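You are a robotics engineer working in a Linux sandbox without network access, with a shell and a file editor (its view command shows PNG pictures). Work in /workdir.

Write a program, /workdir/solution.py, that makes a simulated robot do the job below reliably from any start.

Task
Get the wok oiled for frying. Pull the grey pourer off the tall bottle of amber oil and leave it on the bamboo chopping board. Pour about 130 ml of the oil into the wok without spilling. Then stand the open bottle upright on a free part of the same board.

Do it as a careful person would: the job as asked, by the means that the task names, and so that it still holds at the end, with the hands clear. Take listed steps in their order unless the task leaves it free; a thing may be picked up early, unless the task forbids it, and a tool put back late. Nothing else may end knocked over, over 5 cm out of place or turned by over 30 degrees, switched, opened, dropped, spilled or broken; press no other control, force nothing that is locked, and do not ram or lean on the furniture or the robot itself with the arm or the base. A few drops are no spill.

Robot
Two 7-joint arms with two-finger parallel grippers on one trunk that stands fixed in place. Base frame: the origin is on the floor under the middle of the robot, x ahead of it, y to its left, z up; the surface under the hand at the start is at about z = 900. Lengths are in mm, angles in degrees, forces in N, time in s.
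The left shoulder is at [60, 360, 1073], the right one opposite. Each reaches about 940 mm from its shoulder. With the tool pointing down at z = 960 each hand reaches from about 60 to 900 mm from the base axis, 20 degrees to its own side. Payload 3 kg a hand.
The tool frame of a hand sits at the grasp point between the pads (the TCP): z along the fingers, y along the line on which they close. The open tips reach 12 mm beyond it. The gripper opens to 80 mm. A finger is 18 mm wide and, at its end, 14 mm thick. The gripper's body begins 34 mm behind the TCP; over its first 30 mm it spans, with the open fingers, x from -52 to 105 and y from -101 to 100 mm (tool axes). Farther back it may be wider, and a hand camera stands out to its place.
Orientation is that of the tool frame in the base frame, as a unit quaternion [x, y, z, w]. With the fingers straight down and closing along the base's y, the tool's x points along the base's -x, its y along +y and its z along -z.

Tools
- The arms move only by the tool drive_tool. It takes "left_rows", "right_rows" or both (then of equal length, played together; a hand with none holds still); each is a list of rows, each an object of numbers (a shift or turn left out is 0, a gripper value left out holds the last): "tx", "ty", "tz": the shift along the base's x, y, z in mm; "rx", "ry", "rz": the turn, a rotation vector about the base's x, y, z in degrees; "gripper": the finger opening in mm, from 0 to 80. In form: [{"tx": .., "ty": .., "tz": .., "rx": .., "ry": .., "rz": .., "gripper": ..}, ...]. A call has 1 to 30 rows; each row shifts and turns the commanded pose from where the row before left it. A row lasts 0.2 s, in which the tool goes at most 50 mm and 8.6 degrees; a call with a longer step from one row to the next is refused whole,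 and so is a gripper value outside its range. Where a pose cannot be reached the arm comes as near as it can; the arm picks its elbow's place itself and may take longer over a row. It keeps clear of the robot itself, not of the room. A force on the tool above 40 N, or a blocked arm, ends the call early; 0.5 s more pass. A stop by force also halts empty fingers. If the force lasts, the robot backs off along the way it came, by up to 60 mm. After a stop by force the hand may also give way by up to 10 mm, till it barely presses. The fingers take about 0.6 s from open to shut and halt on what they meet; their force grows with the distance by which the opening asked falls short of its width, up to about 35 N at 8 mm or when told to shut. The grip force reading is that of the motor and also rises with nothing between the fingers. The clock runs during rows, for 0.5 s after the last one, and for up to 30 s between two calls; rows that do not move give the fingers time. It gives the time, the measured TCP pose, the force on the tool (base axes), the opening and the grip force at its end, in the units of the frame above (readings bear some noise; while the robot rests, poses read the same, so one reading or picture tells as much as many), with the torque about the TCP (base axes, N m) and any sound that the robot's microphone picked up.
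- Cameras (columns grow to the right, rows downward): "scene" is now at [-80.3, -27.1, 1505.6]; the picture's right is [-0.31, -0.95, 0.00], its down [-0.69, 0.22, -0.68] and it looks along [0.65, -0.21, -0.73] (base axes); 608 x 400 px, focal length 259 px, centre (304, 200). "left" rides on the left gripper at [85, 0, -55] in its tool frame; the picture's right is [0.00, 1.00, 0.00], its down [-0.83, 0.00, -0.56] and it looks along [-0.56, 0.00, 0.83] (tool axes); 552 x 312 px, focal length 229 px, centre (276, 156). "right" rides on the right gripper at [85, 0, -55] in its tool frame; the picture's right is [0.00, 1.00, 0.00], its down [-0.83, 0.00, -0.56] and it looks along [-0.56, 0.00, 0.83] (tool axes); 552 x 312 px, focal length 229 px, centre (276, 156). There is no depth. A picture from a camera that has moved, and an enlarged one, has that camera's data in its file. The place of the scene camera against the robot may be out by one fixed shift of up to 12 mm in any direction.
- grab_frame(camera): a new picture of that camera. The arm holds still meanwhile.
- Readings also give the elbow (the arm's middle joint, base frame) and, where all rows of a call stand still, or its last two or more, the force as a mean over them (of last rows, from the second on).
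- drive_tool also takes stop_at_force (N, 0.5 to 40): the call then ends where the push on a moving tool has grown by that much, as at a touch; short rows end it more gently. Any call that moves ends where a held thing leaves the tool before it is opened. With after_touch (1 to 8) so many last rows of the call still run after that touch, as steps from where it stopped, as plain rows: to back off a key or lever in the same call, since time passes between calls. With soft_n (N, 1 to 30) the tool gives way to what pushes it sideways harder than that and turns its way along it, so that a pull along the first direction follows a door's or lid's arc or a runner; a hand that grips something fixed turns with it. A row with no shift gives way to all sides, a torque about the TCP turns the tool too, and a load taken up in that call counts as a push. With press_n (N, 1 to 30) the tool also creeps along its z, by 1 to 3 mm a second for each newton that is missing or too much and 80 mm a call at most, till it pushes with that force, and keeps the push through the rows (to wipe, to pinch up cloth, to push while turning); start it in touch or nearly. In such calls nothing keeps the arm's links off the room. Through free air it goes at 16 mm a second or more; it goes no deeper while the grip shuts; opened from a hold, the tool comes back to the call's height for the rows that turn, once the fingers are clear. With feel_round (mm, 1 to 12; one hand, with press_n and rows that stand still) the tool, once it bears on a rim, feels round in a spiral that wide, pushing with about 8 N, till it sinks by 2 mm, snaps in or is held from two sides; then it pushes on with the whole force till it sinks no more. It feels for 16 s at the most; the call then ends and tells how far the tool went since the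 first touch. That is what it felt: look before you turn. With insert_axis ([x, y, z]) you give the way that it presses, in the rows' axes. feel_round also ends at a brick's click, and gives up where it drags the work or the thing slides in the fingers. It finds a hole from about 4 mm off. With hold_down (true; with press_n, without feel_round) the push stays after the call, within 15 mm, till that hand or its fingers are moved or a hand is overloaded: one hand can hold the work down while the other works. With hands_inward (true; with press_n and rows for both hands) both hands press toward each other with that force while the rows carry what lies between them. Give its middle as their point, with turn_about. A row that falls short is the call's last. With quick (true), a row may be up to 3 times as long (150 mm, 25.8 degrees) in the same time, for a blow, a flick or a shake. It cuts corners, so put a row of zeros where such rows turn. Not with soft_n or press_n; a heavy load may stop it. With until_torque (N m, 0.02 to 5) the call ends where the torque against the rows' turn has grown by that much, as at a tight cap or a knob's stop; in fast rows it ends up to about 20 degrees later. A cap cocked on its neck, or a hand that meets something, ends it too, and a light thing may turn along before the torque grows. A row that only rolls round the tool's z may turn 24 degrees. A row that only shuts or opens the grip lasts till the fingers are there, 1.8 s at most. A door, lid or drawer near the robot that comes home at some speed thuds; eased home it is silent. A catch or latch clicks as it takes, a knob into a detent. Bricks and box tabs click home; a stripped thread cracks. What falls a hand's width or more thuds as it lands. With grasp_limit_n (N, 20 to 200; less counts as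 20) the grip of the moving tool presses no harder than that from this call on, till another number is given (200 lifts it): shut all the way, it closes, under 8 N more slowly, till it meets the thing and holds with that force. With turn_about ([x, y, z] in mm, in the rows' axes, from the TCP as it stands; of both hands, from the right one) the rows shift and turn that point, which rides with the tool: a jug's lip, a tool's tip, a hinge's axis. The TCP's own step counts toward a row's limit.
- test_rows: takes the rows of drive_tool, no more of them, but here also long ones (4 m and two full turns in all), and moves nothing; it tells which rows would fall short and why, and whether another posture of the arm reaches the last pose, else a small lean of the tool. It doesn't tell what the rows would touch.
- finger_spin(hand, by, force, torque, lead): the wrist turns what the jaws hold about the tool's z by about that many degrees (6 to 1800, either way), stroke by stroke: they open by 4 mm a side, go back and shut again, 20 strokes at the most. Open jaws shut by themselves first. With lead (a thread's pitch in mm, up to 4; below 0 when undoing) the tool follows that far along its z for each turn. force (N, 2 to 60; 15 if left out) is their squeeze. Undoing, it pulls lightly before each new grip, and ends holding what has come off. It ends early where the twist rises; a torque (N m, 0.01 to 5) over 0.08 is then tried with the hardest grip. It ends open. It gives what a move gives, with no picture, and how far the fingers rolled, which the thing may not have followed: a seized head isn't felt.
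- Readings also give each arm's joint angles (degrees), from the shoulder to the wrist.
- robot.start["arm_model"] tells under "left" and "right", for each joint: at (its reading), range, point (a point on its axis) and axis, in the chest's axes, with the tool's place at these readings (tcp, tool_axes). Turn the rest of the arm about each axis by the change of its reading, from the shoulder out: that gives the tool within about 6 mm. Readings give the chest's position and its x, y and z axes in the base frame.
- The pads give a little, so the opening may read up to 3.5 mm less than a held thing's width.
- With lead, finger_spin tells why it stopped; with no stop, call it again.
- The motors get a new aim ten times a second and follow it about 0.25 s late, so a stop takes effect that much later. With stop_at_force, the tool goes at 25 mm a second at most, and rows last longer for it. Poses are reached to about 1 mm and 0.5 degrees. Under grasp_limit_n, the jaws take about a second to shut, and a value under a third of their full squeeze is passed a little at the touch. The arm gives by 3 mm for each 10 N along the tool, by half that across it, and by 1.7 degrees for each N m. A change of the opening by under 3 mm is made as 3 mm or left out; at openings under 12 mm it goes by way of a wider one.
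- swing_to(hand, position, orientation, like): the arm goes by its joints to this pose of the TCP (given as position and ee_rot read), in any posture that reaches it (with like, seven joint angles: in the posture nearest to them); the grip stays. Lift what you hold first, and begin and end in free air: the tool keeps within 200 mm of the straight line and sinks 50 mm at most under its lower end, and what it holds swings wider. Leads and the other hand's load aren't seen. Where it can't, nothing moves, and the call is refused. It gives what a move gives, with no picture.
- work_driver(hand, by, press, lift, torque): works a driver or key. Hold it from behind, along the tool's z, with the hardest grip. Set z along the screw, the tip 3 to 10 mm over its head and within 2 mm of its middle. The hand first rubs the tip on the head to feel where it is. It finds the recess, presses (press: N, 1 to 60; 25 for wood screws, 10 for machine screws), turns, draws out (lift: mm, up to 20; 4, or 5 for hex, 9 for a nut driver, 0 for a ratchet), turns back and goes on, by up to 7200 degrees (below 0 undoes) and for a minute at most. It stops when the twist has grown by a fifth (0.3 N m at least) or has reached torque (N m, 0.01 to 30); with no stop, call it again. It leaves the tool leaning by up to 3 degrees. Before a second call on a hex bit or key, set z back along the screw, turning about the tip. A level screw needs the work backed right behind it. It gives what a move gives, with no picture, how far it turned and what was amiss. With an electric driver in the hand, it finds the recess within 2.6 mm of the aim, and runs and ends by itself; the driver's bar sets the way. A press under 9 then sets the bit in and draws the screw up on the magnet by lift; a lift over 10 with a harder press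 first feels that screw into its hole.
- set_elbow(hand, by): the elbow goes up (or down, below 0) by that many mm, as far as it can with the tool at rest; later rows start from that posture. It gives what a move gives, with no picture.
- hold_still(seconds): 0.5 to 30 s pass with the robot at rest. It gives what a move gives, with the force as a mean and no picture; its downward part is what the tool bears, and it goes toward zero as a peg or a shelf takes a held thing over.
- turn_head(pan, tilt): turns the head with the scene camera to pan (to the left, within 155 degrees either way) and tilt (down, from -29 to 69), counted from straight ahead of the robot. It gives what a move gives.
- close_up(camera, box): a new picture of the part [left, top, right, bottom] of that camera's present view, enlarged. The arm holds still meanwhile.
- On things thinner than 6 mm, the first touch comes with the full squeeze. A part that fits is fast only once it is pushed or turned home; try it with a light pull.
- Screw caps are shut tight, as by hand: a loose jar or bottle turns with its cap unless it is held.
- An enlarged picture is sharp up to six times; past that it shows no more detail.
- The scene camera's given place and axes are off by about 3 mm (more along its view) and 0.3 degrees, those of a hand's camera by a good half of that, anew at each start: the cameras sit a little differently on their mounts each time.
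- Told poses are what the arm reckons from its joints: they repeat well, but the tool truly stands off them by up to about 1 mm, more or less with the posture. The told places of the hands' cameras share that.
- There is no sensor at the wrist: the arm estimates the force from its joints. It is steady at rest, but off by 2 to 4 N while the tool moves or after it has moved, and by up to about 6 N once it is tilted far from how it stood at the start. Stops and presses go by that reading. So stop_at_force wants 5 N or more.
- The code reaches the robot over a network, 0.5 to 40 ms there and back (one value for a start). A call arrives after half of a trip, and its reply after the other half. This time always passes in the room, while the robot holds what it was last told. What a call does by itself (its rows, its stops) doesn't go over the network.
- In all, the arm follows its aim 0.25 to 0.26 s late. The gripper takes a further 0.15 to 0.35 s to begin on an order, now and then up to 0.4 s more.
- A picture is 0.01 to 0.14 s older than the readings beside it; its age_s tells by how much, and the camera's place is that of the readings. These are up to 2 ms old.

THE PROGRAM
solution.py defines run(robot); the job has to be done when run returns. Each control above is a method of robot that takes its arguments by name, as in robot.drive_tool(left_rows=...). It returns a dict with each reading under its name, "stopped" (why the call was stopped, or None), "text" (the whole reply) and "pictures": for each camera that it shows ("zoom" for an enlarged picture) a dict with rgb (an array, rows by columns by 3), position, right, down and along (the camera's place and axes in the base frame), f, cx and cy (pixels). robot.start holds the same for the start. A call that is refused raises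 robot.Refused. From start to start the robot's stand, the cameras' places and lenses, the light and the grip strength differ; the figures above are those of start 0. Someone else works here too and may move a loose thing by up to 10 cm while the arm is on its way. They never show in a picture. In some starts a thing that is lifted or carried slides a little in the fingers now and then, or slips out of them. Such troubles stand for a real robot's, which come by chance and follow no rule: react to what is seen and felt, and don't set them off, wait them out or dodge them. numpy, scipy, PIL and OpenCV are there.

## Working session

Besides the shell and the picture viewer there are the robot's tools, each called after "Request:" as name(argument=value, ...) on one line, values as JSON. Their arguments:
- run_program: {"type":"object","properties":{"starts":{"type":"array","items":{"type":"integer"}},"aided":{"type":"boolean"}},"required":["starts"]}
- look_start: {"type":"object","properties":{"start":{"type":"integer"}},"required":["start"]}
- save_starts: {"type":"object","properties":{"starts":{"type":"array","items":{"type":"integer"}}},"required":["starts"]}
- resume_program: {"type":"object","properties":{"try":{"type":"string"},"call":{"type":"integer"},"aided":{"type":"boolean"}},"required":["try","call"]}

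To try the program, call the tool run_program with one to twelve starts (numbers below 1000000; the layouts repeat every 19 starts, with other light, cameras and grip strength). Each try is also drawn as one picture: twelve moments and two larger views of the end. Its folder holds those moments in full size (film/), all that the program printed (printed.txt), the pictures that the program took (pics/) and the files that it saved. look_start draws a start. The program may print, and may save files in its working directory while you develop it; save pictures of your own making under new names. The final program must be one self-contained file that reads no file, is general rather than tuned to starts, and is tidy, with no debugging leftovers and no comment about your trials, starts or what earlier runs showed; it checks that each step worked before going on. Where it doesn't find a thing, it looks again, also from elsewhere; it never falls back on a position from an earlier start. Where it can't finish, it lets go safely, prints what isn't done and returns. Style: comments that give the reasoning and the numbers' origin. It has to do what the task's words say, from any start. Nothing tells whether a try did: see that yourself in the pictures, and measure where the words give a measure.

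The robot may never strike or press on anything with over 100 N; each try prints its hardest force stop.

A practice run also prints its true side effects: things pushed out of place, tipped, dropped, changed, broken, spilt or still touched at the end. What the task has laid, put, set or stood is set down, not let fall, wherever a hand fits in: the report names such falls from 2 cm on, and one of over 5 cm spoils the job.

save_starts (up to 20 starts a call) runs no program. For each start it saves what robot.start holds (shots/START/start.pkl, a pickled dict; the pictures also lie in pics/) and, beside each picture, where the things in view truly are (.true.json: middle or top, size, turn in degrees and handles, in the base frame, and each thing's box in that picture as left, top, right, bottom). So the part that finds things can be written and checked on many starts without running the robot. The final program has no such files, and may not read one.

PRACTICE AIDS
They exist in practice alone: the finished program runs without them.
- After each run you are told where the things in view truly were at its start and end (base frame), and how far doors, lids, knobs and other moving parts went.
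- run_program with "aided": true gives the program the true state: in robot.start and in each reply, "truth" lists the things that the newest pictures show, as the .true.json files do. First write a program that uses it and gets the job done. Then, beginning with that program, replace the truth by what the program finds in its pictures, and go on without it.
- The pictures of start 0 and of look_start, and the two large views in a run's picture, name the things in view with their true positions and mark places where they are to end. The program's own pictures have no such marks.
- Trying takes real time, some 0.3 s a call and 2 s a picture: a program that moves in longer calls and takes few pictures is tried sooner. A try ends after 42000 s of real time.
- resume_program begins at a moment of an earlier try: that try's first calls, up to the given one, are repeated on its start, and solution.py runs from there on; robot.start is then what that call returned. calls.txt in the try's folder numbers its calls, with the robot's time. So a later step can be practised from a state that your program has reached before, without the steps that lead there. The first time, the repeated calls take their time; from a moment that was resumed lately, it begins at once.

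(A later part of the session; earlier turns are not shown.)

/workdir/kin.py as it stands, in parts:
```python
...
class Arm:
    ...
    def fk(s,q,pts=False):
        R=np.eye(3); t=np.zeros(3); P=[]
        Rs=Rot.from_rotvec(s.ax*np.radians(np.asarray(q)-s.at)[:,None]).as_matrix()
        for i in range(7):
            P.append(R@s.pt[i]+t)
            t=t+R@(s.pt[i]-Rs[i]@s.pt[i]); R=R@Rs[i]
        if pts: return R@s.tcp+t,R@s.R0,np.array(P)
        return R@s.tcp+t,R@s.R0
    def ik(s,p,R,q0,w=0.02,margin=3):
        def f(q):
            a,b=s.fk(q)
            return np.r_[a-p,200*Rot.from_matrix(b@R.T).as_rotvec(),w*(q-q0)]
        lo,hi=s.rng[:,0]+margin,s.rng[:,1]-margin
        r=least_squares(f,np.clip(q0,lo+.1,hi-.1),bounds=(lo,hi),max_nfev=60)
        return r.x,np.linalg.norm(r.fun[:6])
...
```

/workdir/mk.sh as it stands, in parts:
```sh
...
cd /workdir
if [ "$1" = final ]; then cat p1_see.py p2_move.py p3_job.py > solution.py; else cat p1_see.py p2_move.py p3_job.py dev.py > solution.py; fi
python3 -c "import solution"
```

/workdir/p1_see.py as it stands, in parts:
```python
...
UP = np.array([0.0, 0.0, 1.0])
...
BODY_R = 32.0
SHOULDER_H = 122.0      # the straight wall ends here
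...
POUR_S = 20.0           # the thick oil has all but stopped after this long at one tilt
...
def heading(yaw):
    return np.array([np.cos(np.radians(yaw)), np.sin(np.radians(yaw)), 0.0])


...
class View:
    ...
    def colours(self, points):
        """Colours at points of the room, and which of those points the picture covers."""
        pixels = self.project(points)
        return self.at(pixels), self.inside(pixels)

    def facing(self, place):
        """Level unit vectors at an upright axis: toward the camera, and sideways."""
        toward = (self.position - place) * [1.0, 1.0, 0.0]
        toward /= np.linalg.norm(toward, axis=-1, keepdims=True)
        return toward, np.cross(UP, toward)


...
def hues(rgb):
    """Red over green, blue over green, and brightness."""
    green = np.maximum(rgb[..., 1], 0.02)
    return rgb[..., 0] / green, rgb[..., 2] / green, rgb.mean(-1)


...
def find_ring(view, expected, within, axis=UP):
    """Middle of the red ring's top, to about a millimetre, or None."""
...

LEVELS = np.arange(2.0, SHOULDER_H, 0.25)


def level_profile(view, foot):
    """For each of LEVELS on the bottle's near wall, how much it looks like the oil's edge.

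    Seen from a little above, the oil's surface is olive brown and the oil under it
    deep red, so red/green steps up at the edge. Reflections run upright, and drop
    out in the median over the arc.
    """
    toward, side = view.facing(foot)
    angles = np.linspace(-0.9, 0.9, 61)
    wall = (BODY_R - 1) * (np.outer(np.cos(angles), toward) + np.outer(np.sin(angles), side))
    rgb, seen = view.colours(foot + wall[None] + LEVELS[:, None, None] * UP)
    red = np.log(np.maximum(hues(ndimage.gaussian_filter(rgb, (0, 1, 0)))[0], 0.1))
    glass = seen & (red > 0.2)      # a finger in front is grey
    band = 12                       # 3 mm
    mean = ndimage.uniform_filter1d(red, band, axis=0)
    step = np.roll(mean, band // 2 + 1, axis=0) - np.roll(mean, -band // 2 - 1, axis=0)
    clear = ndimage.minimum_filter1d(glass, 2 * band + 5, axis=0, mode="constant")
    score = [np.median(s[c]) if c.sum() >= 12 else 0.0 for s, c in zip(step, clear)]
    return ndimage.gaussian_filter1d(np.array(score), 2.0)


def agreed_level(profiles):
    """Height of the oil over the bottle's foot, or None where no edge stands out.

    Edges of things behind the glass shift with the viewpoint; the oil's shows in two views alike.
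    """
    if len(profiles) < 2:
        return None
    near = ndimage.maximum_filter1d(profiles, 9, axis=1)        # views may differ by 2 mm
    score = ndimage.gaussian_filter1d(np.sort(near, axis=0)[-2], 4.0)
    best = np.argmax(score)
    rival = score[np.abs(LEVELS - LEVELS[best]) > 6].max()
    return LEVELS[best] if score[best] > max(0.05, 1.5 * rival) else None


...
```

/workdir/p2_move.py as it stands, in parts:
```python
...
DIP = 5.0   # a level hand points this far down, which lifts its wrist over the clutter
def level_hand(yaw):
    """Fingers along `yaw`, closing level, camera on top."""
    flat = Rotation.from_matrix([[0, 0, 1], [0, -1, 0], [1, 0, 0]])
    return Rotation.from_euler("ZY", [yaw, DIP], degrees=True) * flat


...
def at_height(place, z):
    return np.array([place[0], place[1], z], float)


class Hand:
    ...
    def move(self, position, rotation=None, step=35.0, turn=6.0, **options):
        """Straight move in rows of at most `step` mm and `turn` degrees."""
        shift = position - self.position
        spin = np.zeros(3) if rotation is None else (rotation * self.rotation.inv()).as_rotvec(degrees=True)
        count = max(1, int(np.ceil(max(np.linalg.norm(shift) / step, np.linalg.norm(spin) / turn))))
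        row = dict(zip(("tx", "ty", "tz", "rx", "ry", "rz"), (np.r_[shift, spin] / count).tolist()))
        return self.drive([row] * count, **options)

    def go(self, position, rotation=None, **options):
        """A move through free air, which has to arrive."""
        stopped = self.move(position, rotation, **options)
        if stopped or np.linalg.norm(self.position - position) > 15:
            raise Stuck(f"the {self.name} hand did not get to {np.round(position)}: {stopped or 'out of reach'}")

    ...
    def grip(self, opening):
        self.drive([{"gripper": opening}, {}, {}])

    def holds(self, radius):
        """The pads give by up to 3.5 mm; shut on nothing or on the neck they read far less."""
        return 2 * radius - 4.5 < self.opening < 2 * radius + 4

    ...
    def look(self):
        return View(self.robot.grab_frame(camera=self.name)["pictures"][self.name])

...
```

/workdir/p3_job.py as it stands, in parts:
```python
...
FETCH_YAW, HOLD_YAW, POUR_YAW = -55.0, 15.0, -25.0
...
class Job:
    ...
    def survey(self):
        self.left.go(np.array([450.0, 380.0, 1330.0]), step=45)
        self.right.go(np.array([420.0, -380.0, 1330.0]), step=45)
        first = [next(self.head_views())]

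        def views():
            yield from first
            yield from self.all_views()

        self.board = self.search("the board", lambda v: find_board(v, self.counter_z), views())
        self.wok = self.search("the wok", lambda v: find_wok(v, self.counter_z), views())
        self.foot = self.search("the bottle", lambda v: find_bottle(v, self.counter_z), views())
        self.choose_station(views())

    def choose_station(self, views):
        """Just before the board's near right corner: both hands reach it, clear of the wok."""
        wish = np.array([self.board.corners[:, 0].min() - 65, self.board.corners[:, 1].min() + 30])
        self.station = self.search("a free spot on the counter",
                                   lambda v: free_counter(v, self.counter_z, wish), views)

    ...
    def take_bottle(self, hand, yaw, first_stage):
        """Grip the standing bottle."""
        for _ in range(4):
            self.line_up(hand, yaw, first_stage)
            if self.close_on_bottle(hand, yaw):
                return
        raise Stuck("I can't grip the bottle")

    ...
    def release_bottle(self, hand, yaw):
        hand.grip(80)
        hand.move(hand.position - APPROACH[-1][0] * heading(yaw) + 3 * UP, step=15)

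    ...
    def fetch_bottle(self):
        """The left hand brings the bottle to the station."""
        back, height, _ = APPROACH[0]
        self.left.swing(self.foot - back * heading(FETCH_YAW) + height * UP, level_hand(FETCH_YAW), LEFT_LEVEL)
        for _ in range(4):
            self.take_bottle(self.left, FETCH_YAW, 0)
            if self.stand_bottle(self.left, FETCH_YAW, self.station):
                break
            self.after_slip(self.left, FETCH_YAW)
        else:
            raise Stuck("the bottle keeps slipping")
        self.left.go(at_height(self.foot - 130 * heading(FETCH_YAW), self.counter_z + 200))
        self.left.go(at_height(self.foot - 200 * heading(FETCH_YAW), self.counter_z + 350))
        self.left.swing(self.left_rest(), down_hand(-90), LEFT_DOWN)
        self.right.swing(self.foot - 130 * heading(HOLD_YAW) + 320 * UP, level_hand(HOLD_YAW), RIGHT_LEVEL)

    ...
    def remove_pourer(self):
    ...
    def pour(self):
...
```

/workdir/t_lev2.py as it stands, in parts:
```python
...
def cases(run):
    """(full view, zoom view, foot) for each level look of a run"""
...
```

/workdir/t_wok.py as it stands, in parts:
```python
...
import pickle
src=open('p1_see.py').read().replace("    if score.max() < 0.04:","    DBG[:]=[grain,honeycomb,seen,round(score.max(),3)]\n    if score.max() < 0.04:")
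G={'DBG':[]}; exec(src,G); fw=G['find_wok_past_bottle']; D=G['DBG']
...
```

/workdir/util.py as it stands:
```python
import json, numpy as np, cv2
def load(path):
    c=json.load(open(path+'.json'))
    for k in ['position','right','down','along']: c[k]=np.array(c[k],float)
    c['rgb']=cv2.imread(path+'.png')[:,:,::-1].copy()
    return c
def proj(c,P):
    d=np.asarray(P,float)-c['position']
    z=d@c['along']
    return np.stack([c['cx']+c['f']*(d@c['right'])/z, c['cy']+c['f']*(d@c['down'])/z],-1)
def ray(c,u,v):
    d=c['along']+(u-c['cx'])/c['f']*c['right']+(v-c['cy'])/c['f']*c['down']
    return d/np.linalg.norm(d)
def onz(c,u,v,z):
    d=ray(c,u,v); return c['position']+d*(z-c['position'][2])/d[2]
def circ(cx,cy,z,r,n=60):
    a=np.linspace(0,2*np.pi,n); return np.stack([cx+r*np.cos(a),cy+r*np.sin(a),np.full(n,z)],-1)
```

View /workdir/pics/a.png

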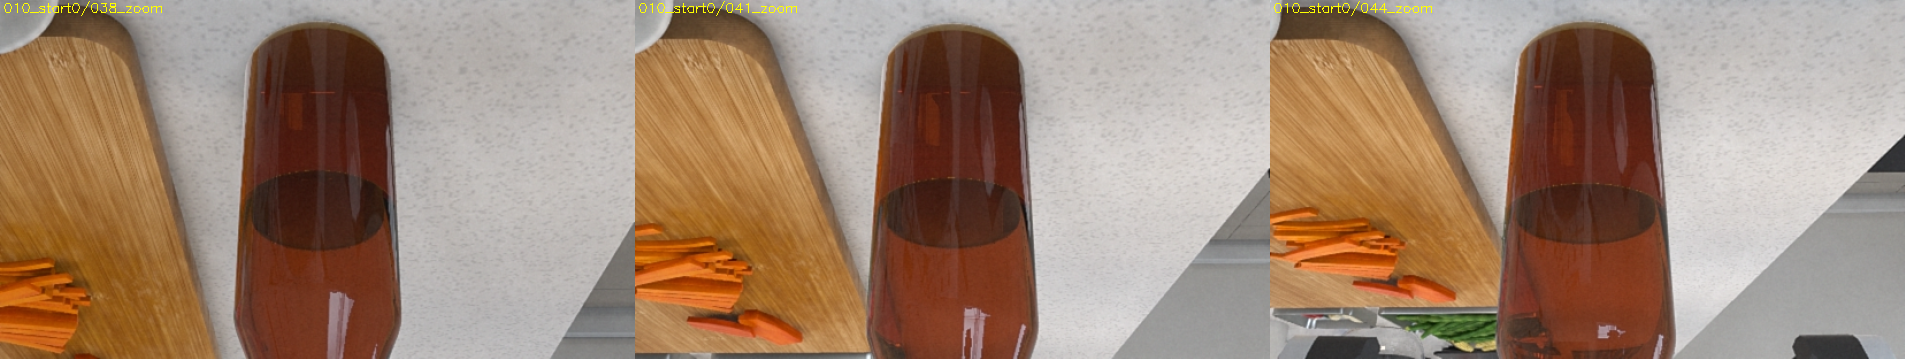

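```bash
cd /workdir; python3 - <<'E'
s=open('p1_see.py').read()
a=s.index("    glass = seen & (red > 0.2)"); b=s.index("def agreed_level")
s=s[:a]+'''    band = 12       # 3 mm
    mean = ndimage.uniform_filter1d(red, band, axis=0)
    step = np.roll(mean, band // 2 + 1, axis=0) - np.roll(mean, -band // 2 - 1, axis=0)
    clear = ndimage.minimum_filter1d(seen, 2 * band + 5, axis=0, mode="constant")
    return ndimage.gaussian_filter1d(np.median(step * clear, axis=1), 2.0)


'''+s[b:]
open('p1_see.py','w').write(s)
s=open('p3_job.py').read()
s=s.replace('''        self.left.go(np.array([450.0, 380.0, 1330.0]), step=45)
        self.right.go(np.array([420.0, -380.0, 1330.0]), step=45)
''','''        # Both hands go before their shoulders, out of the head's view. They sink first: the wrist
        # tops the fingers by some 300 mm, and the cooker hood hangs 720 mm over the counter.
        for hand, side in ((self.left, 1), (self.right, -1)):
            hand.go(at_height(hand.position, self.counter_z + 365))
            hand.go(np.array([390.0, side * 350.0, self.counter_z + 365]))
''')
open('p3_job.py','w').write(s)
E
cat > t_lev3.py <<'E'
from t_lev2 import *
for run in sorted(glob.glob('runs/009_start[02347]')):
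    P=[level_profile(z,f) for z,f,_ in cases(run)]
    o=[]
    for p in P:
        b=np.argmax(p); k=np.argmax(p*(np.abs(LEVELS-LEVELS[b])>5)); o.append(f'{LEVELS[b]} {p[b]:.2f} ({LEVELS[k]} {p[k]:.2f})')
    print(run,o,agreed_level(P[:2]),agreed_level(P[2:]))
E
python3 t_lev3.py
cat > probe.py <<'E'

def weigh(job,tag):
    h=job.right; out=[]
    for i in range(6):
        job.take_bottle(h,HOLD_YAW,2) if i==0 else h.grip(0)
        p=h.position
        h.move(p+5*UP,step=2.5)
        if not h.holds(BODY_R): h.grip(80); h.move(p); continue
        job.robot.hold_still(seconds=1.5)
        a=job.robot.hold_still(seconds=1.5)['right_mean force']
        h.grip(72)
        b=job.robot.hold_still(seconds=1.5)['right_mean force']
        out.append(np.round(np.subtract(b,a),2).tolist())
        h.move(p)
    print('WEIGH',tag,job.level,out,np.median(np.array(out)[:,2]))
    job.release_bottle(h,HOLD_YAW)
def lean(job,tag):
    h=job.right; R=h.rotation; axis=R.apply([np.cos(np.radians(5)),0,-np.sin(np.radians(5))])
    r=find_ring(h.look(),h.position+79*axis,25,axis)
    print('LEAN',tag,None if r is None else np.round(R.inv().apply(r-h.position),2).tolist(),job.readings['right_grasp_force'],h.opening)
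def tip_bottle(self, tilt):
        place, upright = self.right.position, level_hand(POUR_YAW)
        dip = np.radians(DIP)
        roll = np.degrees(np.arccos((np.cos(np.radians(tilt)) - np.sin(dip) ** 2) / np.cos(dip) ** 2))
        lean(self,'up')
        for angle, rate in ((roll - 20, 6.0), (roll - 2, 2.0), (roll, 1.0)):
            self.right.go(place, upright * Rotation.from_euler("z", angle, degrees=True), turn=rate)
            lean(self,round(angle))
        self.readings.update(self.robot.hold_still(seconds=POUR_S))
        lean(self,'end')
        self.right.go(place, upright, turn=8.0)
        lean(self,'up')
Job.tip_bottle=tip_bottle
def run(robot):
    job=Job(robot); job.survey(); job.fetch_bottle(); job.remove_pourer()
    job.release_bottle(job.right,HOLD_YAW)
    weigh(job,'before'); job.take_bottle(job.right,HOLD_YAW,2)
    job.pour(); weigh(job,'after')
E
cat p1_see.py p2_move.py p3_job.py probe.py dev.py > solution.py
cat >> solution.py <<'E'
import builtins
def print(*a, **k):
    if any(w in str(a[:2]) for w in ('WEIGH','LEAN','TILT','STOP','Stopped','Poured','agreed')): builtins.print(*a, **k)
E
```

```text
runs/009_start0 ['76.5 0.17 (104.75 0.01)', '75.5 0.16 (117.5 0.03)', '28.0 0.13 (83.0 0.01)', '27.5 0.10 (117.75 0.03)'] 76.0 27.75
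runs/009_start2 ['69.75 0.14 (59.75 0.02)', '70.0 0.12 (117.5 0.05)', '21.0 0.11 (88.25 0.01)', '20.5 0.10 (117.5 0.05)'] 70.0 20.75
runs/009_start3 ['66.0 0.20 (60.75 0.01)', '65.75 0.16 (117.5 0.05)', '17.5 0.12 (22.75 0.02)', '17.25 0.14 (117.5 0.06)'] 65.75 17.25
runs/009_start4 ['73.75 0.19 (102.5 0.02)', '74.25 0.18 (117.75 0.04)', '21.75 0.18 (86.75 0.01)', '21.0 0.16 (117.5 0.05)'] 74.0 21.25
runs/009_start7 ['65.75 0.19 (58.25 0.01)', '65.5 0.16 (117.5 0.04)', '14.0 0.15 (19.25 0.06)', '13.25 0.18 (117.5 0.03)'] 65.5 13.75
```

Request:
run_program(starts=[3,7,8,9], aided=true)

```text
start 3: the program ran to its end; ended at 293 s after 186 calls; force stops 0; side effects: none; picture: runs/011_start3/film.png
truly, at the start (base frame, mm): oil bottle middle [790.0, 0.0, 1013.0], turned -90.0 degrees; wok middle [440.0, -371.0, 1016.0], turned -148.0 degrees; bamboo chopping board middle [730.0, 310.0, 909.0], turned -90.0 degrees; pourer lid middle [790.0, -5.0, 1156.0], turned to -0.0 degrees (shut 0.0, open 75.0); oil pourer middle [790.0, 0.0, 1140.0], turned -90.0 degrees; carrot stick middle [658.0, 273.0, 929.0], turned 20.0 degrees; carrot stick middle [680.0, 284.0, 932.0], turned 26.0 degrees; carrot stick middle [677.0, 292.0, 931.0], turned 22.0 degrees; carrot stick middle [662.0, 287.0, 924.0], turned -5.0 degrees; carrot stick middle [674.0, 274.0, 925.0], turned -4.0 degrees; carrot stick middle [674.0, 280.0, 925.0], turned -6.0 degrees; carrot stick middle [670.0, 263.0, 920.0], turned 2.0 degrees; carrot stick middle [673.0, 292.0, 926.0], turned -10.0 degrees; carrot stick middle [672.0, 298.0, 925.0], turned -11.0 degrees; carrot stick middle [672.0, 269.0, 920.0], turned -2.0 degrees; carrot stick middle [667.0, 306.0, 924.0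], turned -15.0 degrees
truly, at the end (base frame, mm): oil bottle middle [492.0, 110.0, 1013.0], turned -88.0 degrees; wok middle [440.0, -371.0, 1016.0], turned -148.0 degrees; bamboo chopping board middle [730.0, 310.0, 909.0], turned -90.0 degrees; dip dish middle [610.0, 25.0, 920.0], turned -90.0 degrees; dial middle [610.0, -65.0, 948.0], turned to 0.0 degrees (shut 0.0, open 355.0); kitchen timer middle [610.0, -65.0, 917.0], turned -90.0 degrees; carrot stick middle [658.0, 273.0, 929.0], turned 20.0 degrees; carrot stick middle [670.0, 263.0, 920.0], turned 2.0 degrees; carrot stick middle [672.0, 269.0, 920.0], turned -2.0 degrees; carrot stick middle [662.0, 287.0, 924.0], turned -5.0 degrees; carrot stick middle [674.0, 274.0, 925.0], turned -4.0 degrees; carrot stick middle [647.0, 306.0, 920.0], turned -12.0 degrees; carrot stick middle [674.0, 280.0, 925.0], turned -6.0 degrees; teaspoon middle [695.0, -30.0, 907.0], turned -86.0 degrees; carrot stick middle [680.0, 284.0, 932.0], turned 26.0 degrees; carrot stick middle [696.0, 253.0, 920.0], turned 23.0 degrees
truly, parts that move: pourer lid turns from 0 (shut) to 75 (open) degrees: -0 at the start, -0 to -0 on the way, -0 at the end; dial turns from 0 (shut) to 355 (open) degrees: 0 at the start, 0 to 0 on the way, 0 at the end
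46 agreed_level [..] -> None best 66.0 0.192 rival 60.25 0.013
47 agreed_level [..] -> 65.5 best 65.25 0.166 rival 117.5 0.054
WEIGH before 65.5 [[-0.7, 0.25, 4.38], [0.0, -0.96, 2.84], [-1.04, 0.31, 3.36], [0.85, -1.37, 4.14], [0.27, -0.04, 4.06], [0.79, -0.93, 3.47]] 3.7649999999999997
LEAN up [78.21, -0.53, -7.86] 34.3 62.3
LEAN 79 [77.32, -0.15, -8.43] 33.8 62.3
LEAN 97 [76.92, 0.18, -8.03] 34.0 62.3
LEAN 99 [77.13, -0.01, -7.88] 33.7 62.3
  TILT 98.76
LEAN end [77.11, -0.04, -7.84] 34.3 62.3
LEAN up [78.31, -0.61, -7.56] 34.1 62.1
219 agreed_level [..] -> None best 17.0 0.087 rival 22.25 0.018
220 agreed_level [..] -> 16.5 best 15.75 0.155 rival 117.5 0.044
Poured about 134 ml.
WEIGH after 16.5 [[1.4, -1.78, 3.25], [0.36, -0.51, 2.63], [-0.38, 0.53, 3.31], [-0.39, -0.11, 1.07], [0.31, -0.37, 2.89], [-0.06, -1.08, 1.05]] 2.76

start 7: the program ran to its end; ended at 283 s after 186 calls; force stops 0; side effects: none; picture: runs/011_start7/film.png
truly, at the start (base frame, mm): oil bottle middle [790.0, 0.0, 1013.0], turned -90.0 degrees; wok middle [440.0, -371.0, 1016.0], turned -148.0 degrees; bamboo chopping board middle [730.0, 310.0, 909.0], turned -90.0 degrees; pourer lid middle [790.0, -5.0, 1156.0], turned to -0.0 degrees (shut 0.0, open 75.0); oil pourer middle [790.0, 0.0, 1140.0], turned -90.0 degrees; carrot stick middle [658.0, 273.0, 929.0], turned 20.0 degrees; carrot stick middle [680.0, 284.0, 932.0], turned 26.0 degrees; carrot stick middle [677.0, 292.0, 931.0], turned 22.0 degrees; carrot stick middle [662.0, 287.0, 924.0], turned -5.0 degrees; carrot stick middle [674.0, 321.0, 931.0], turned -12.0 degrees; carrot stick middle [674.0, 274.0, 925.0], turned -4.0 degrees; carrot stick middle [674.0, 280.0, 925.0], turned -6.0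 degrees; carrot stick middle [673.0, 292.0, 926.0], turned -10.0 degrees; carrot stick middle [672.0, 298.0, 925.0], turned -11.0 degrees; carrot stick middle [667.0, 306.0, 924.0], turned -15.0 degrees; carrot stick middle [678.0, 328.0, 931.0], turned -13.0 degrees
truly, at the end (base frame, mm): oil bottle middle [483.0, 117.0, 1013.0], turned -87.0 degrees; wok middle [440.0, -371.0, 1016.0], turned -148.0 degrees; bamboo chopping board middle [730.0, 310.0, 909.0], turned -90.0 degrees; dip dish middle [610.0, 25.0, 920.0], turned -90.0 degrees; dial middle [610.0, -65.0, 948.0], turned to 0.0 degrees (shut 0.0, open 355.0); kitchen timer middle [610.0, -65.0, 917.0], turned -90.0 degrees; carrot stick middle [658.0, 273.0, 929.0], turned 20.0 degrees; carrot stick middle [670.0, 263.0, 920.0], turned 2.0 degrees; carrot stick middle [672.0, 269.0, 920.0], turned -2.0 degrees; carrot stick middle [662.0, 287.0, 924.0], turned -5.0 degrees; carrot stick middle [674.0, 274.0, 925.0], turned -4.0 degrees; carrot stick middle [647.0, 306.0, 920.0], turned -12.0 degrees; carrot stick middle [670.0, 278.0, 920.0], turned -3.0 degrees; carrot stick middle [674.0, 280.0, 925.0], turned -6.0 degrees; carrot stick middle [680.0, 284.0, 932.0], turned 26.0 degrees; carrot stick middle [696.0, 253.0, 920.0], turned 23.0 degrees
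truly, parts that move: pourer lid turns from 0 (shut) to 75 (open) degrees: -0 at the start, -0 to -0 on the way, -0 at the end; dial turns from 0 (shut) to 355 (open) degrees: 0 at the start, 0 to 0 on the way, 0 at the end
45 agreed_level [..] -> None best 65.0 0.201 rival 57.75 0.011
46 agreed_level [..] -> 65.2 best 65.25 0.165 rival 117.5 0.033
WEIGH before 65.25 [[-1.11, -1.1, 4.62], [0.23, 0.31, 4.08], [-0.03, -0.22, 4.02], [1.45, 0.64, 2.74], [-0.04, 0.95, 4.06], [0.13, 0.15, 3.91]] 4.039999999999999
LEAN up [80.47, 3.85, -7.66] 43.7 62.3
LEAN 80 [81.27, 2.66, -7.53] 43.8 62.3
LEAN 98 [81.1, 2.07, -7.87] 43.4 62.3
LEAN 100 [80.98, 2.14, -7.05] 44.1 62.3
  TILT 99.22
LEAN end [80.9, 2.1, -7.28] 43.9 62.3
LEAN up [80.91, 3.5, -7.33] 43.6 62.3
210 agreed_level [..] -> None best 13.0 0.112 rival 18.25 0.093
211 agreed_level [..] -> 13.0 best 12.5 0.172 rival 117.5 0.035
Poured about 143 ml.
WEIGH after 13.0 [[-0.5, -0.6, 2.87], [0.07, 0.99, 2.03], [0.1, 0.13, 2.35], [0.35, -0.35, 2.55], [-0.09, -0.54, 2.6], [1.13, -0.72, 2.85]] 2.575

start 8: the program ran to its end; ended at 287 s after 189 calls; force stops 0; side effects: none; picture: runs/011_start8/film.png
truly, at the start (base frame, mm): oil bottle middle [840.0, -50.0, 1013.0], turned -90.0 degrees; wok middle [490.0, -421.0, 1016.0], turned -148.0 degrees; bamboo chopping board middle [780.0, 260.0, 909.0], turned -90.0 degrees
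truly, at the end (base frame, mm): oil bottle middle [537.0, 62.0, 1013.0], turned -113.0 degrees; wok middle [490.0, -421.0, 1016.0], turned -148.0 degrees; bamboo chopping board middle [780.0, 260.0, 909.0], turned -90.0 degrees; dip dish middle [660.0, -25.0, 920.0], turned -90.0 degrees; dial middle [660.0, -115.0, 948.0], turned to 0.0 degrees (shut 0.0, open 355.0); kitchen timer middle [660.0, -115.0, 917.0], turned -90.0 degrees; carrot stick middle [708.0, 223.0, 929.0], turned 20.0 degrees; carrot stick middle [720.0, 213.0, 920.0], turned 2.0 degrees; carrot stick middle [722.0, 219.0, 920.0], turned -2.0 degrees; carrot stick middle [712.0, 237.0, 924.0], turned -5.0 degrees; carrot stick middle [724.0, 224.0, 925.0], turned -4.0 degrees; carrot stick middle [697.0, 256.0, 920.0], turned -12.0 degrees; carrot stick middle [724.0, 230.0, 925.0], turned -6.0 degrees; carrot stick middle [730.0, 234.0, 932.0], turned 26.0 degrees; carrot stick middle [746.0, 203.0, 920.0], turned 23.0 degrees; carrot stick middle [727.0, 242.0, 931.0], turned 22.0 degrees
truly, parts that move: dial turns from 0 (shut) to 355 (open) degrees: 0 at the start, 0 to 0 on the way, 0 at the end; pourer lid turns from 0 (shut) to 75 (open) degrees: -0 at the start, -0 to -0 on the way, -0 at the end
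44 agreed_level [..] -> None best 66.0 0.202 rival 96.5 0.028
45 agreed_level [..] -> 66.0 best 66.0 0.178 rival 117.5 0.043
WEIGH before 66.0 [[0.04, -0.56, 4.79], [0.22, -0.03, 2.74], [0.15, -1.27, 4.37], [0.36, 0.92, 2.13], [-1.14, 1.04, 5.51], [1.53, -0.05, 4.45]] 4.41
LEAN up [77.2, -0.25, -7.75] 38.9 63.4
LEAN 79 [75.35, -0.98, -9.55] 38.0 63.2
LEAN 97 [75.04, -1.14, -9.34] 38.1 63.2
LEAN 99 [74.91, -1.08, -9.53] 37.7 63.2
  TILT 98.82
LEAN end [74.95, -1.02, -9.27] 38.1 63.1
LEAN up [74.96, -0.27, -8.2] 35.6 62.7
213 agreed_level [..] -> None best 16.75 0.207 rival 22.0 0.019
214 agreed_level [..] -> 15.8 best 16.0 0.156 rival 117.5 0.034
Poured about 137 ml.
WEIGH after 15.75 [[-0.33, -0.91, 3.05], [-1.67, 0.98, 1.91], [0.86, 0.18, 3.52], [1.85, 0.27, 2.92], [0.43, 1.04, 2.57], [-1.19, 0.21, 2.16]] 2.745

start 9: the program ran to its end; ended at 31 s after 23 calls; force stops 0; side effects: none; picture: runs/011_start9/film.png
truly, at the start (base frame, mm): oil bottle middle [790.0, 50.0, 1013.0], turned -90.0 degrees; wok middle [440.0, -321.0, 1016.0], turned -148.0 degrees; bamboo chopping board middle [730.0, 360.0, 909.0], turned -90.0 degrees; pourer lid middle [790.0, 45.0, 1156.0], turned to -0.0 degrees (shut 0.0, open 75.0); oil pourer middle [790.0, 50.0, 1140.0], turned -90.0 degrees
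truly, at the end (base frame, mm): oil bottle middle [484.0, 156.0, 1013.0], turned -91.0 degrees; wok middle [440.0, -321.0, 1016.0], turned -148.0 degrees; bamboo chopping board middle [730.0, 360.0, 909.0], turned -90.0 degrees; oil pourer middle [484.0, 156.0, 1140.0], turned -91.0 degrees; pourer lid middle [484.0, 151.0, 1156.0], turned to -0.0 degrees (shut 0.0, open 75.0); carrot stick middle [680.0, 334.0, 932.0], turned 26.0 degrees; carrot stick middle [674.0, 371.0, 931.0], turned -12.0 degrees; dip dish middle [610.0, 75.0, 920.0], turned -90.0 degrees; carrot stick middle [678.0, 378.0, 931.0], turned -13.0 degrees; carrot stick middle [696.0, 303.0, 920.0], turned 23.0 degrees; carrot stick middle [684.0, 387.0, 931.0], turned -19.0 degrees; dial middle [610.0, -15.0, 948.0], turned to 0.0 degrees (shut 0.0, open 355.0); carrot offcut middle [728.0, 402.0, 920.0], turned -42.0 degrees; kitchen timer middle [610.0, -15.0, 917.0], turned -90.0 degrees; onion piece middle [803.0, 282.0, 961.0], turned -102.0 degrees; onion ring middle [823.0, 287.0, 956.0], turned -90.0 degrees
truly, parts that move: pourer lid turns from 0 (shut) to 75 (open) degrees: -0 at the start, -0 to -0 on the way, -0 at the end; dial turns from 0 (shut) to 355 (open) degrees: 0 at the start, 0 to 0 on the way, 0 at the end
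Traceback (most recent call last):
  File "solution.py", line 974, in run
    try: _run(Proxy())
         ~~~~^^^^^^^^^
  File "solution.py", line 914, in run
    job=Job(robot); job.survey(); job.fetch_bottle(); job.remove_pourer()
                                  ~~~~~~~~~~~~~~~~^^
  File "solution.py", line 701, in fetch_bottle
    self.left.go(at_height(self.foot - 200 * heading(FETCH_YAW), self.counter_z + 350))
    ~~~~~~~~~~~~^^^^^^^^^^^^^^^^^^^^^^^^^^^^^^^^^^^^^^^^^^^^^^^^^^^^^^^^^^^^^^^^^^^^^^^
  File "solution.py", line 497, in go
    raise Stuck(f"the {self.name} hand did not get to {np.round(position)}: {stopped or 'out of reach'}")
<run_path>.Stuck: the left hand did not get to [ 369.  318. 1250.]: out of reach
```

```bash
cd /workdir; cat > t_k.py <<'E'
from kin import *
A=Arm('left')
def hd(y): return np.array([np.cos(np.radians(y)),np.sin(np.radians(y)),0])
def path(q,pts):
    p0,R0=A.fk(q)
    for p,yaw in pts:
        R=side(yaw,5); rv=Rot.from_matrix(R@R0.T).as_rotvec()
        for t in np.linspace(0,1,7)[1:]: q,e=A.ik(p0+(p-p0)*t,Rot.from_rotvec(rv*t).as_matrix()@R0,q)
        p0,R0=p,R; P=A.fk(q,True)[2]
        print('   ',p.round(),yaw,round(e,1),np.round(q).astype(int),'elbow',P[3].round(),'wrist',P[4].round())
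    return q
for st in [(484,156),(540,156),(531,70)]:
    st=np.array([*st,900.]); b=st+[305,-110,0]
    q,_=A.ik(b-230*hd(-55)+[0,0,300],side(-55,5),np.array([16,53,14,66,118,33,42.]))
    q=path(q,[(b+[0,0,105],-55),(b+[0,0,180],-55),(st+[0,0,180],-55),(st+[0,0,105],-55),(st-58*hd(-55)+[0,0,108],-55)])
    print(' old'); path(q,[(st-130*hd(-55)+[0,0,200],-55),(st-200*hd(-55)+[0,0,350],-55)])
    print(' new'); path(q,[(st-100*hd(-55)+[0,0,200],-55),(st+[60,220,360],-40)])
E
python3 t_k.py
cat > t_lev3.py <<'E'
from t_lev2 import *
def bottom(view,foot):
    toward, side = view.facing(foot)
    heights=np.arange(-10,12,.25); angles=np.linspace(-.4,.4,21)
    wall=(BODY_R-1)*(np.outer(np.cos(angles),toward)+np.outer(np.sin(angles),side))
    rgb,_=view.colours(foot+wall[None]+heights[:,None,None]*UP)
    blue=np.log(np.maximum(rgb[...,2],.02))
    d=np.median(-ndimage.gaussian_filter1d(blue,3,axis=0,order=1),axis=1)
    return heights[np.argmax(d)],d.max(),np.sort(d[np.abs(heights-heights[np.argmax(d)])>1.5])[-1]
for run in sorted(glob.glob('runs/009_start[02347]')):
    o=[]
    for z,f,_ in cases(run):
        p=level_profile(z,f); b=bottom(z,f)
        o.append(f'{LEVELS[np.argmax(p)]} b{b[0]} ({b[1]:.2f} {b[2]:.2f})')
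    print(run,o)
E
python3 t_lev3.py
```

```text
    [ 789.   46. 1005.] -55 0.0 [ 14  36   5  94 125  47  37] elbow [ 304.  293. 1279.] wrist [ 631.  180. 1093.]
    [ 789.   46. 1080.] -55 0.0 [ 15  30   5  94 121  43  44] elbow [ 280.  296. 1306.] wrist [ 624.  175. 1161.]
    [ 484.  156. 1080.] -55 0.0 [ 12 -22   2 159 127  55  34] elbow [  17.  365. 1397.] wrist [ 330.  292. 1171.]
    [ 484.  156. 1005.] -55 0.0 [ 11 -10   1 160 131  64  22] elbow [  88.  353. 1398.] wrist [ 343.  300. 1104.]
    [ 451.  204. 1008.] -55 0.0 [  6 -17  -3 168 122  67  24] elbow [  46.  366. 1399.] wrist [ 307.  346. 1106.]
 old
    [ 409.  262. 1100.] -55 0.0 [ 71 -96 -61 164 111 -19   6] elbow [  27.  685. 1080.] wrist [ 288.  420. 1205.]
    [ 369.  320. 1250.] -55 4.6 [ 66 -87 -45 144 161 -30 -28] elbow [ -13.  669. 1148.] wrist [ 286.  505. 1342.]
 new
    [ 427.  238. 1100.] -55 0.0 [ 13 -42 -14 171 107  53  43] elbow [ -84.  413. 1361.] wrist [ 262.  368. 1182.]
    [ 544.  376. 1260.] -40 0.0 [  6 -34 -18 144  94  47  65] elbow [ -47.  397. 1379.] wrist [ 337.  445. 1315.]
    [ 845.   46. 1005.] -55 0.0 [ 13  46   5  79 119  44  44] elbow [ 335.  289. 1235.] wrist [ 680.  175. 1086.]
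    [ 845.   46. 1080.] -55 0.0 [ 14  40   5  79 114  41  51] elbow [ 316.  290. 1264.] wrist [ 673.  172. 1153.]
    [ 540.  156. 1080.] -55 0.0 [  8 -12   3 150 125  57  34] elbow [  72.  353. 1399.] wrist [ 385.  291. 1171.]
    [ 540.  156. 1005.] -55 0.0 [  8  -1   3 151 129  64  24] elbow [ 134.  346. 1391.] wrist [ 397.  299. 1103.]
    [ 507.  204. 1008.] -55 0.0 [  4  -8  -1 158 122  68  25] elbow [  99.  359. 1397.] wrist [ 362.  345. 1105.]
 old
    [ 465.  262. 1100.] -55 0.0 [ -1 -31  -6 165 105  64  44] elbow [ -34.  366. 1386.] wrist [ 301.  392. 1182.]
    [ 425.  320. 1250.] -55 0.0 [ -9 -52 -10 159  84  67  73] elbow [-140.  343. 1331.] wrist [ 239.  439. 1293.]
 new
    [ 483.  238. 1100.] -55 0.0 [  1 -28  -3 162 110  62  42] elbow [ -14.  366. 1391.] wrist [ 320.  368. 1183.]
    [ 600.  376. 1260.] -40 0.0 [ -6 -22  -7 136 100  53  64] elbow [  18.  366. 1397.] wrist [ 394.  446. 1317.]
    [ 836.  -40. 1005.] -55 0.0 [ 19  51   7  70 122  36  43] elbow [ 336.  252. 1210.] wrist [ 672.   90. 1087.]
    [ 836.  -40. 1080.] -55 0.0 [ 20  45   7  70 117  33  51] elbow [ 320.  254. 1239.] wrist [ 665.   86. 1154.]
    [ 531.   70. 1080.] -55 0.0 [ 16  -9   9 146 139  50  28] elbow [  86.  340. 1398.] wrist [ 382.  209. 1175.]
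    [ 531.   70. 1005.] -55 0.0 [ 15   1   8 147 142  58  19] elbow [ 142.  326. 1387.] wrist [ 393.  216. 1106.]
    [ 498.  118. 1008.] -55 0.0 [ 13  -6   5 156 137  62  21] elbow [ 103.  342. 1396.] wrist [ 358.  263. 1108.]
 old
    [ 456.  176. 1100.] -55 0.0 [ 11 -32   1 164 123  54  39] elbow [ -36.  377. 1385.] wrist [ 296.  309. 1186.]
    [ 416.  234. 1250.] -55 0.0 [  7 -58  -3 163  94  49  74] elbow [-161.  391. 1312.] wrist [ 230.  352. 1292.]
 new
    [ 474.  152. 1100.] -55 0.0 [ 13 -27   3 160 127  53  37] elbow [  -9.  370. 1392.] wrist [ 316.  286. 1188.]
    [ 591.  290. 1260.] -40 0.0 [  4 -25  -4 138 108  41  61] elbow [1.000e+00 3.700e+02 1.394e+03] wrist [ 387.  361. 1321.]
runs/009_start0 ['76.5 b4.0 (0.07 0.03)', '75.5 b3.25 (0.08 0.04)', '28.0 b4.0 (0.07 0.04)', '27.5 b3.5 (0.08 0.04)']
runs/009_start2 ['69.75 b4.25 (0.07 0.04)', '70.0 b4.0 (0.07 0.04)', '21.0 b4.75 (0.07 0.04)', '20.5 b3.75 (0.08 0.04)']
runs/009_start3 ['66.0 b2.0 (0.06 0.04)', '65.75 b2.25 (0.06 0.05)', '17.5 b2.25 (0.06 0.04)', '17.25 b2.5 (0.07 0.04)']
runs/009_start4 ['73.75 b1.5 (0.07 0.04)', '74.25 b1.5 (0.08 0.04)', '21.75 b1.25 (0.07 0.04)', '21.0 b1.0 (0.08 0.04)']
runs/009_start7 ['65.75 b0.75 (0.06 0.04)', '65.5 b0.25 (0.06 0.04)', '14.0 b0.25 (0.06 0.04)', '13.25 b0.25 (0.07 0.03)']
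```

```bash
cd /workdir; python3 - <<'E'
s=open('p1_see.py').read()
a=s.index("LEVELS = np.arange"); b=s.index("    band = 12")
s=s[:a]+'''LEVELS = np.arange(2.0, SHOULDER_H, 0.25)


def near_wall(view, foot, heights, half_angle):
    """The bottle's near wall unrolled: colours by [height, angle], and which of them are in view."""
    toward, side = view.facing(foot)
    angles = np.arange(-half_angle, half_angle, 0.03)
    wall = (BODY_R - 1) * (np.outer(np.cos(angles), toward) + np.outer(np.sin(angles), side))
    rgb, seen = view.colours(foot + wall[None] + heights[:, None, None] * UP)
    return ndimage.gaussian_filter(rgb, (0, 1, 0)), seen


def foot_by_its_edge(view, foot):
    """Correct the foot's distance by where the counter ends and the glass begins.

    Seen from above, each millimetre of error in that distance is 2 ml in the level.
    """
    heights = np.arange(-8.0, 12.0, 0.25)
    blue = np.log(np.maximum(near_wall(view, foot, heights, 0.4)[0][..., 2], 0.02))
    darkening = np.median(-ndimage.gaussian_filter1d(blue, 3.0, axis=0, order=1), axis=1)
    peaks = (darkening == ndimage.maximum_filter1d(darkening, 9)) & (darkening >= 0.6 * darkening.max())
    excess = heights[np.argmax(peaks)] - 2.0    # the rounded edge of a well placed foot shows 2 mm up
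    sight = view.position - foot
    return foot - view.facing(foot)[0] * excess * (np.linalg.norm(sight[:2]) - BODY_R) / sight[2]


def level_profile(view, foot):
    """For each of LEVELS on the bottle's near wall, how much it looks like the oil's edge.

    Seen from above, the oil's surface is olive brown and the oil under it deep red, so
    red/green steps up at the edge. Reflections run upright, and drop out in the median.
    """
    rgb, seen = near_wall(view, foot_by_its_edge(view, foot), LEVELS, 0.9)
    red = np.log(np.maximum(hues(rgb)[0], 0.1))
'''+s[b:]
open('p1_see.py','w').write(s)
s=open('p3_job.py').read()
s=s.replace('''        self.left.go(at_height(self.foot - 130 * heading(FETCH_YAW), self.counter_z + 200))
        self.left.go(at_height(self.foot - 200 * heading(FETCH_YAW), self.counter_z + 350))
''','''        # Up and to the left: straight back, the wrist would come too near its shoulder.
        self.left.go(self.foot - 70 * heading(FETCH_YAW) + 200 * UP)
        self.left.go(self.foot + [70, 230, 360], level_hand(-40))
''')
s=s.replace("wish = np.array([self.board.corners[:, 0].min() - 65, self.board.corners[:, 1].min() + 30])","wish = np.maximum(self.board.corners.min(0) + [-65, 30], [485, 30])")
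open('p3_job.py','w').write(s)
E
cat > t_lev3.py <<'E'
from t_lev2 import *
for run in sorted(glob.glob('runs/009_start[02347]')):
    P=[level_profile(z,f) for z,f,_ in cases(run)]
    o=[]
    for p in P:
        b=np.argmax(p); k=np.argmax(p*(np.abs(LEVELS-LEVELS[b])>5)); o.append(f'{LEVELS[b]} {p[b]:.2f} ({LEVELS[k]} {p[k]:.2f})')
    print(run,o,agreed_level(P[:2]),agreed_level(P[2:]))
E
python3 t_lev3.py
cat > probe.py <<'E'

def tip_bottle(self, tilt):
        place, upright = self.right.position, level_hand(POUR_YAW)
        dip = np.radians(DIP)
        roll = np.degrees(np.arccos((np.cos(np.radians(tilt)) - np.sin(dip) ** 2) / np.cos(dip) ** 2))
        for angle, rate in ((roll - 15, 6.0), (roll, 8.0)):
            self.right.go(place, upright * Rotation.from_euler("z", angle, degrees=True), turn=rate)
        t0=self.readings['time_s']; F=[self.readings['right_wrist_force'][2]]; T=[0]
        for i in range(30):
            r=self.robot.drive_tool(right_rows=[{}]); F.append(r['right_wrist_force'][2]); T.append(r['time_s']-t0)
        R=self.right.rotation
        print('FORCE',round(np.degrees(np.arccos(R.apply([np.cos(dip),0,-np.sin(dip)])[2])),2),round(T[-1],1),np.round(np.array(F),2).tolist())
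        self.right.go(place, upright, turn=8.0)
Job.tip_bottle=tip_bottle
E
cat p1_see.py p2_move.py p3_job.py probe.py dev.py > solution.py
cat > quiet.py <<'E'
import builtins
def print(*a, **k):
    if any(w in str(a[:2]) for w in ('FORCE','LEAN','TILT','STOP','Stopped','Poured','agreed','MOVED','after_slip')): builtins.print(*a, **k)
E
cat quiet.py >> solution.py
```

```text
runs/009_start0 ['75.0 0.17 (103.5 0.01)', '75.0 0.16 (117.5 0.04)', '26.5 0.13 (81.5 0.01)', '26.25 0.10 (117.75 0.04)'] 75.0 26.25
runs/009_start2 ['68.25 0.14 (58.0 0.02)', '68.5 0.12 (117.5 0.06)', '18.75 0.12 (86.5 0.01)', '19.0 0.10 (117.5 0.06)'] 68.5 19.0
runs/009_start3 ['66.0 0.20 (60.75 0.01)', '65.25 0.16 (117.5 0.06)', '17.5 0.12 (22.75 0.02)', '16.75 0.14 (117.5 0.06)'] 65.25 17.0
runs/009_start4 ['74.0 0.19 (102.5 0.02)', '74.5 0.18 (117.75 0.04)', '22.5 0.18 (87.75 0.01)', '22.0 0.16 (117.75 0.04)'] 74.25 22.0
runs/009_start7 ['66.5 0.19 (59.0 0.01)', '66.5 0.16 (117.5 0.04)', '16.0 0.15 (21.25 0.07)', '14.75 0.19 (117.5 0.03)'] 66.5 15.75
```

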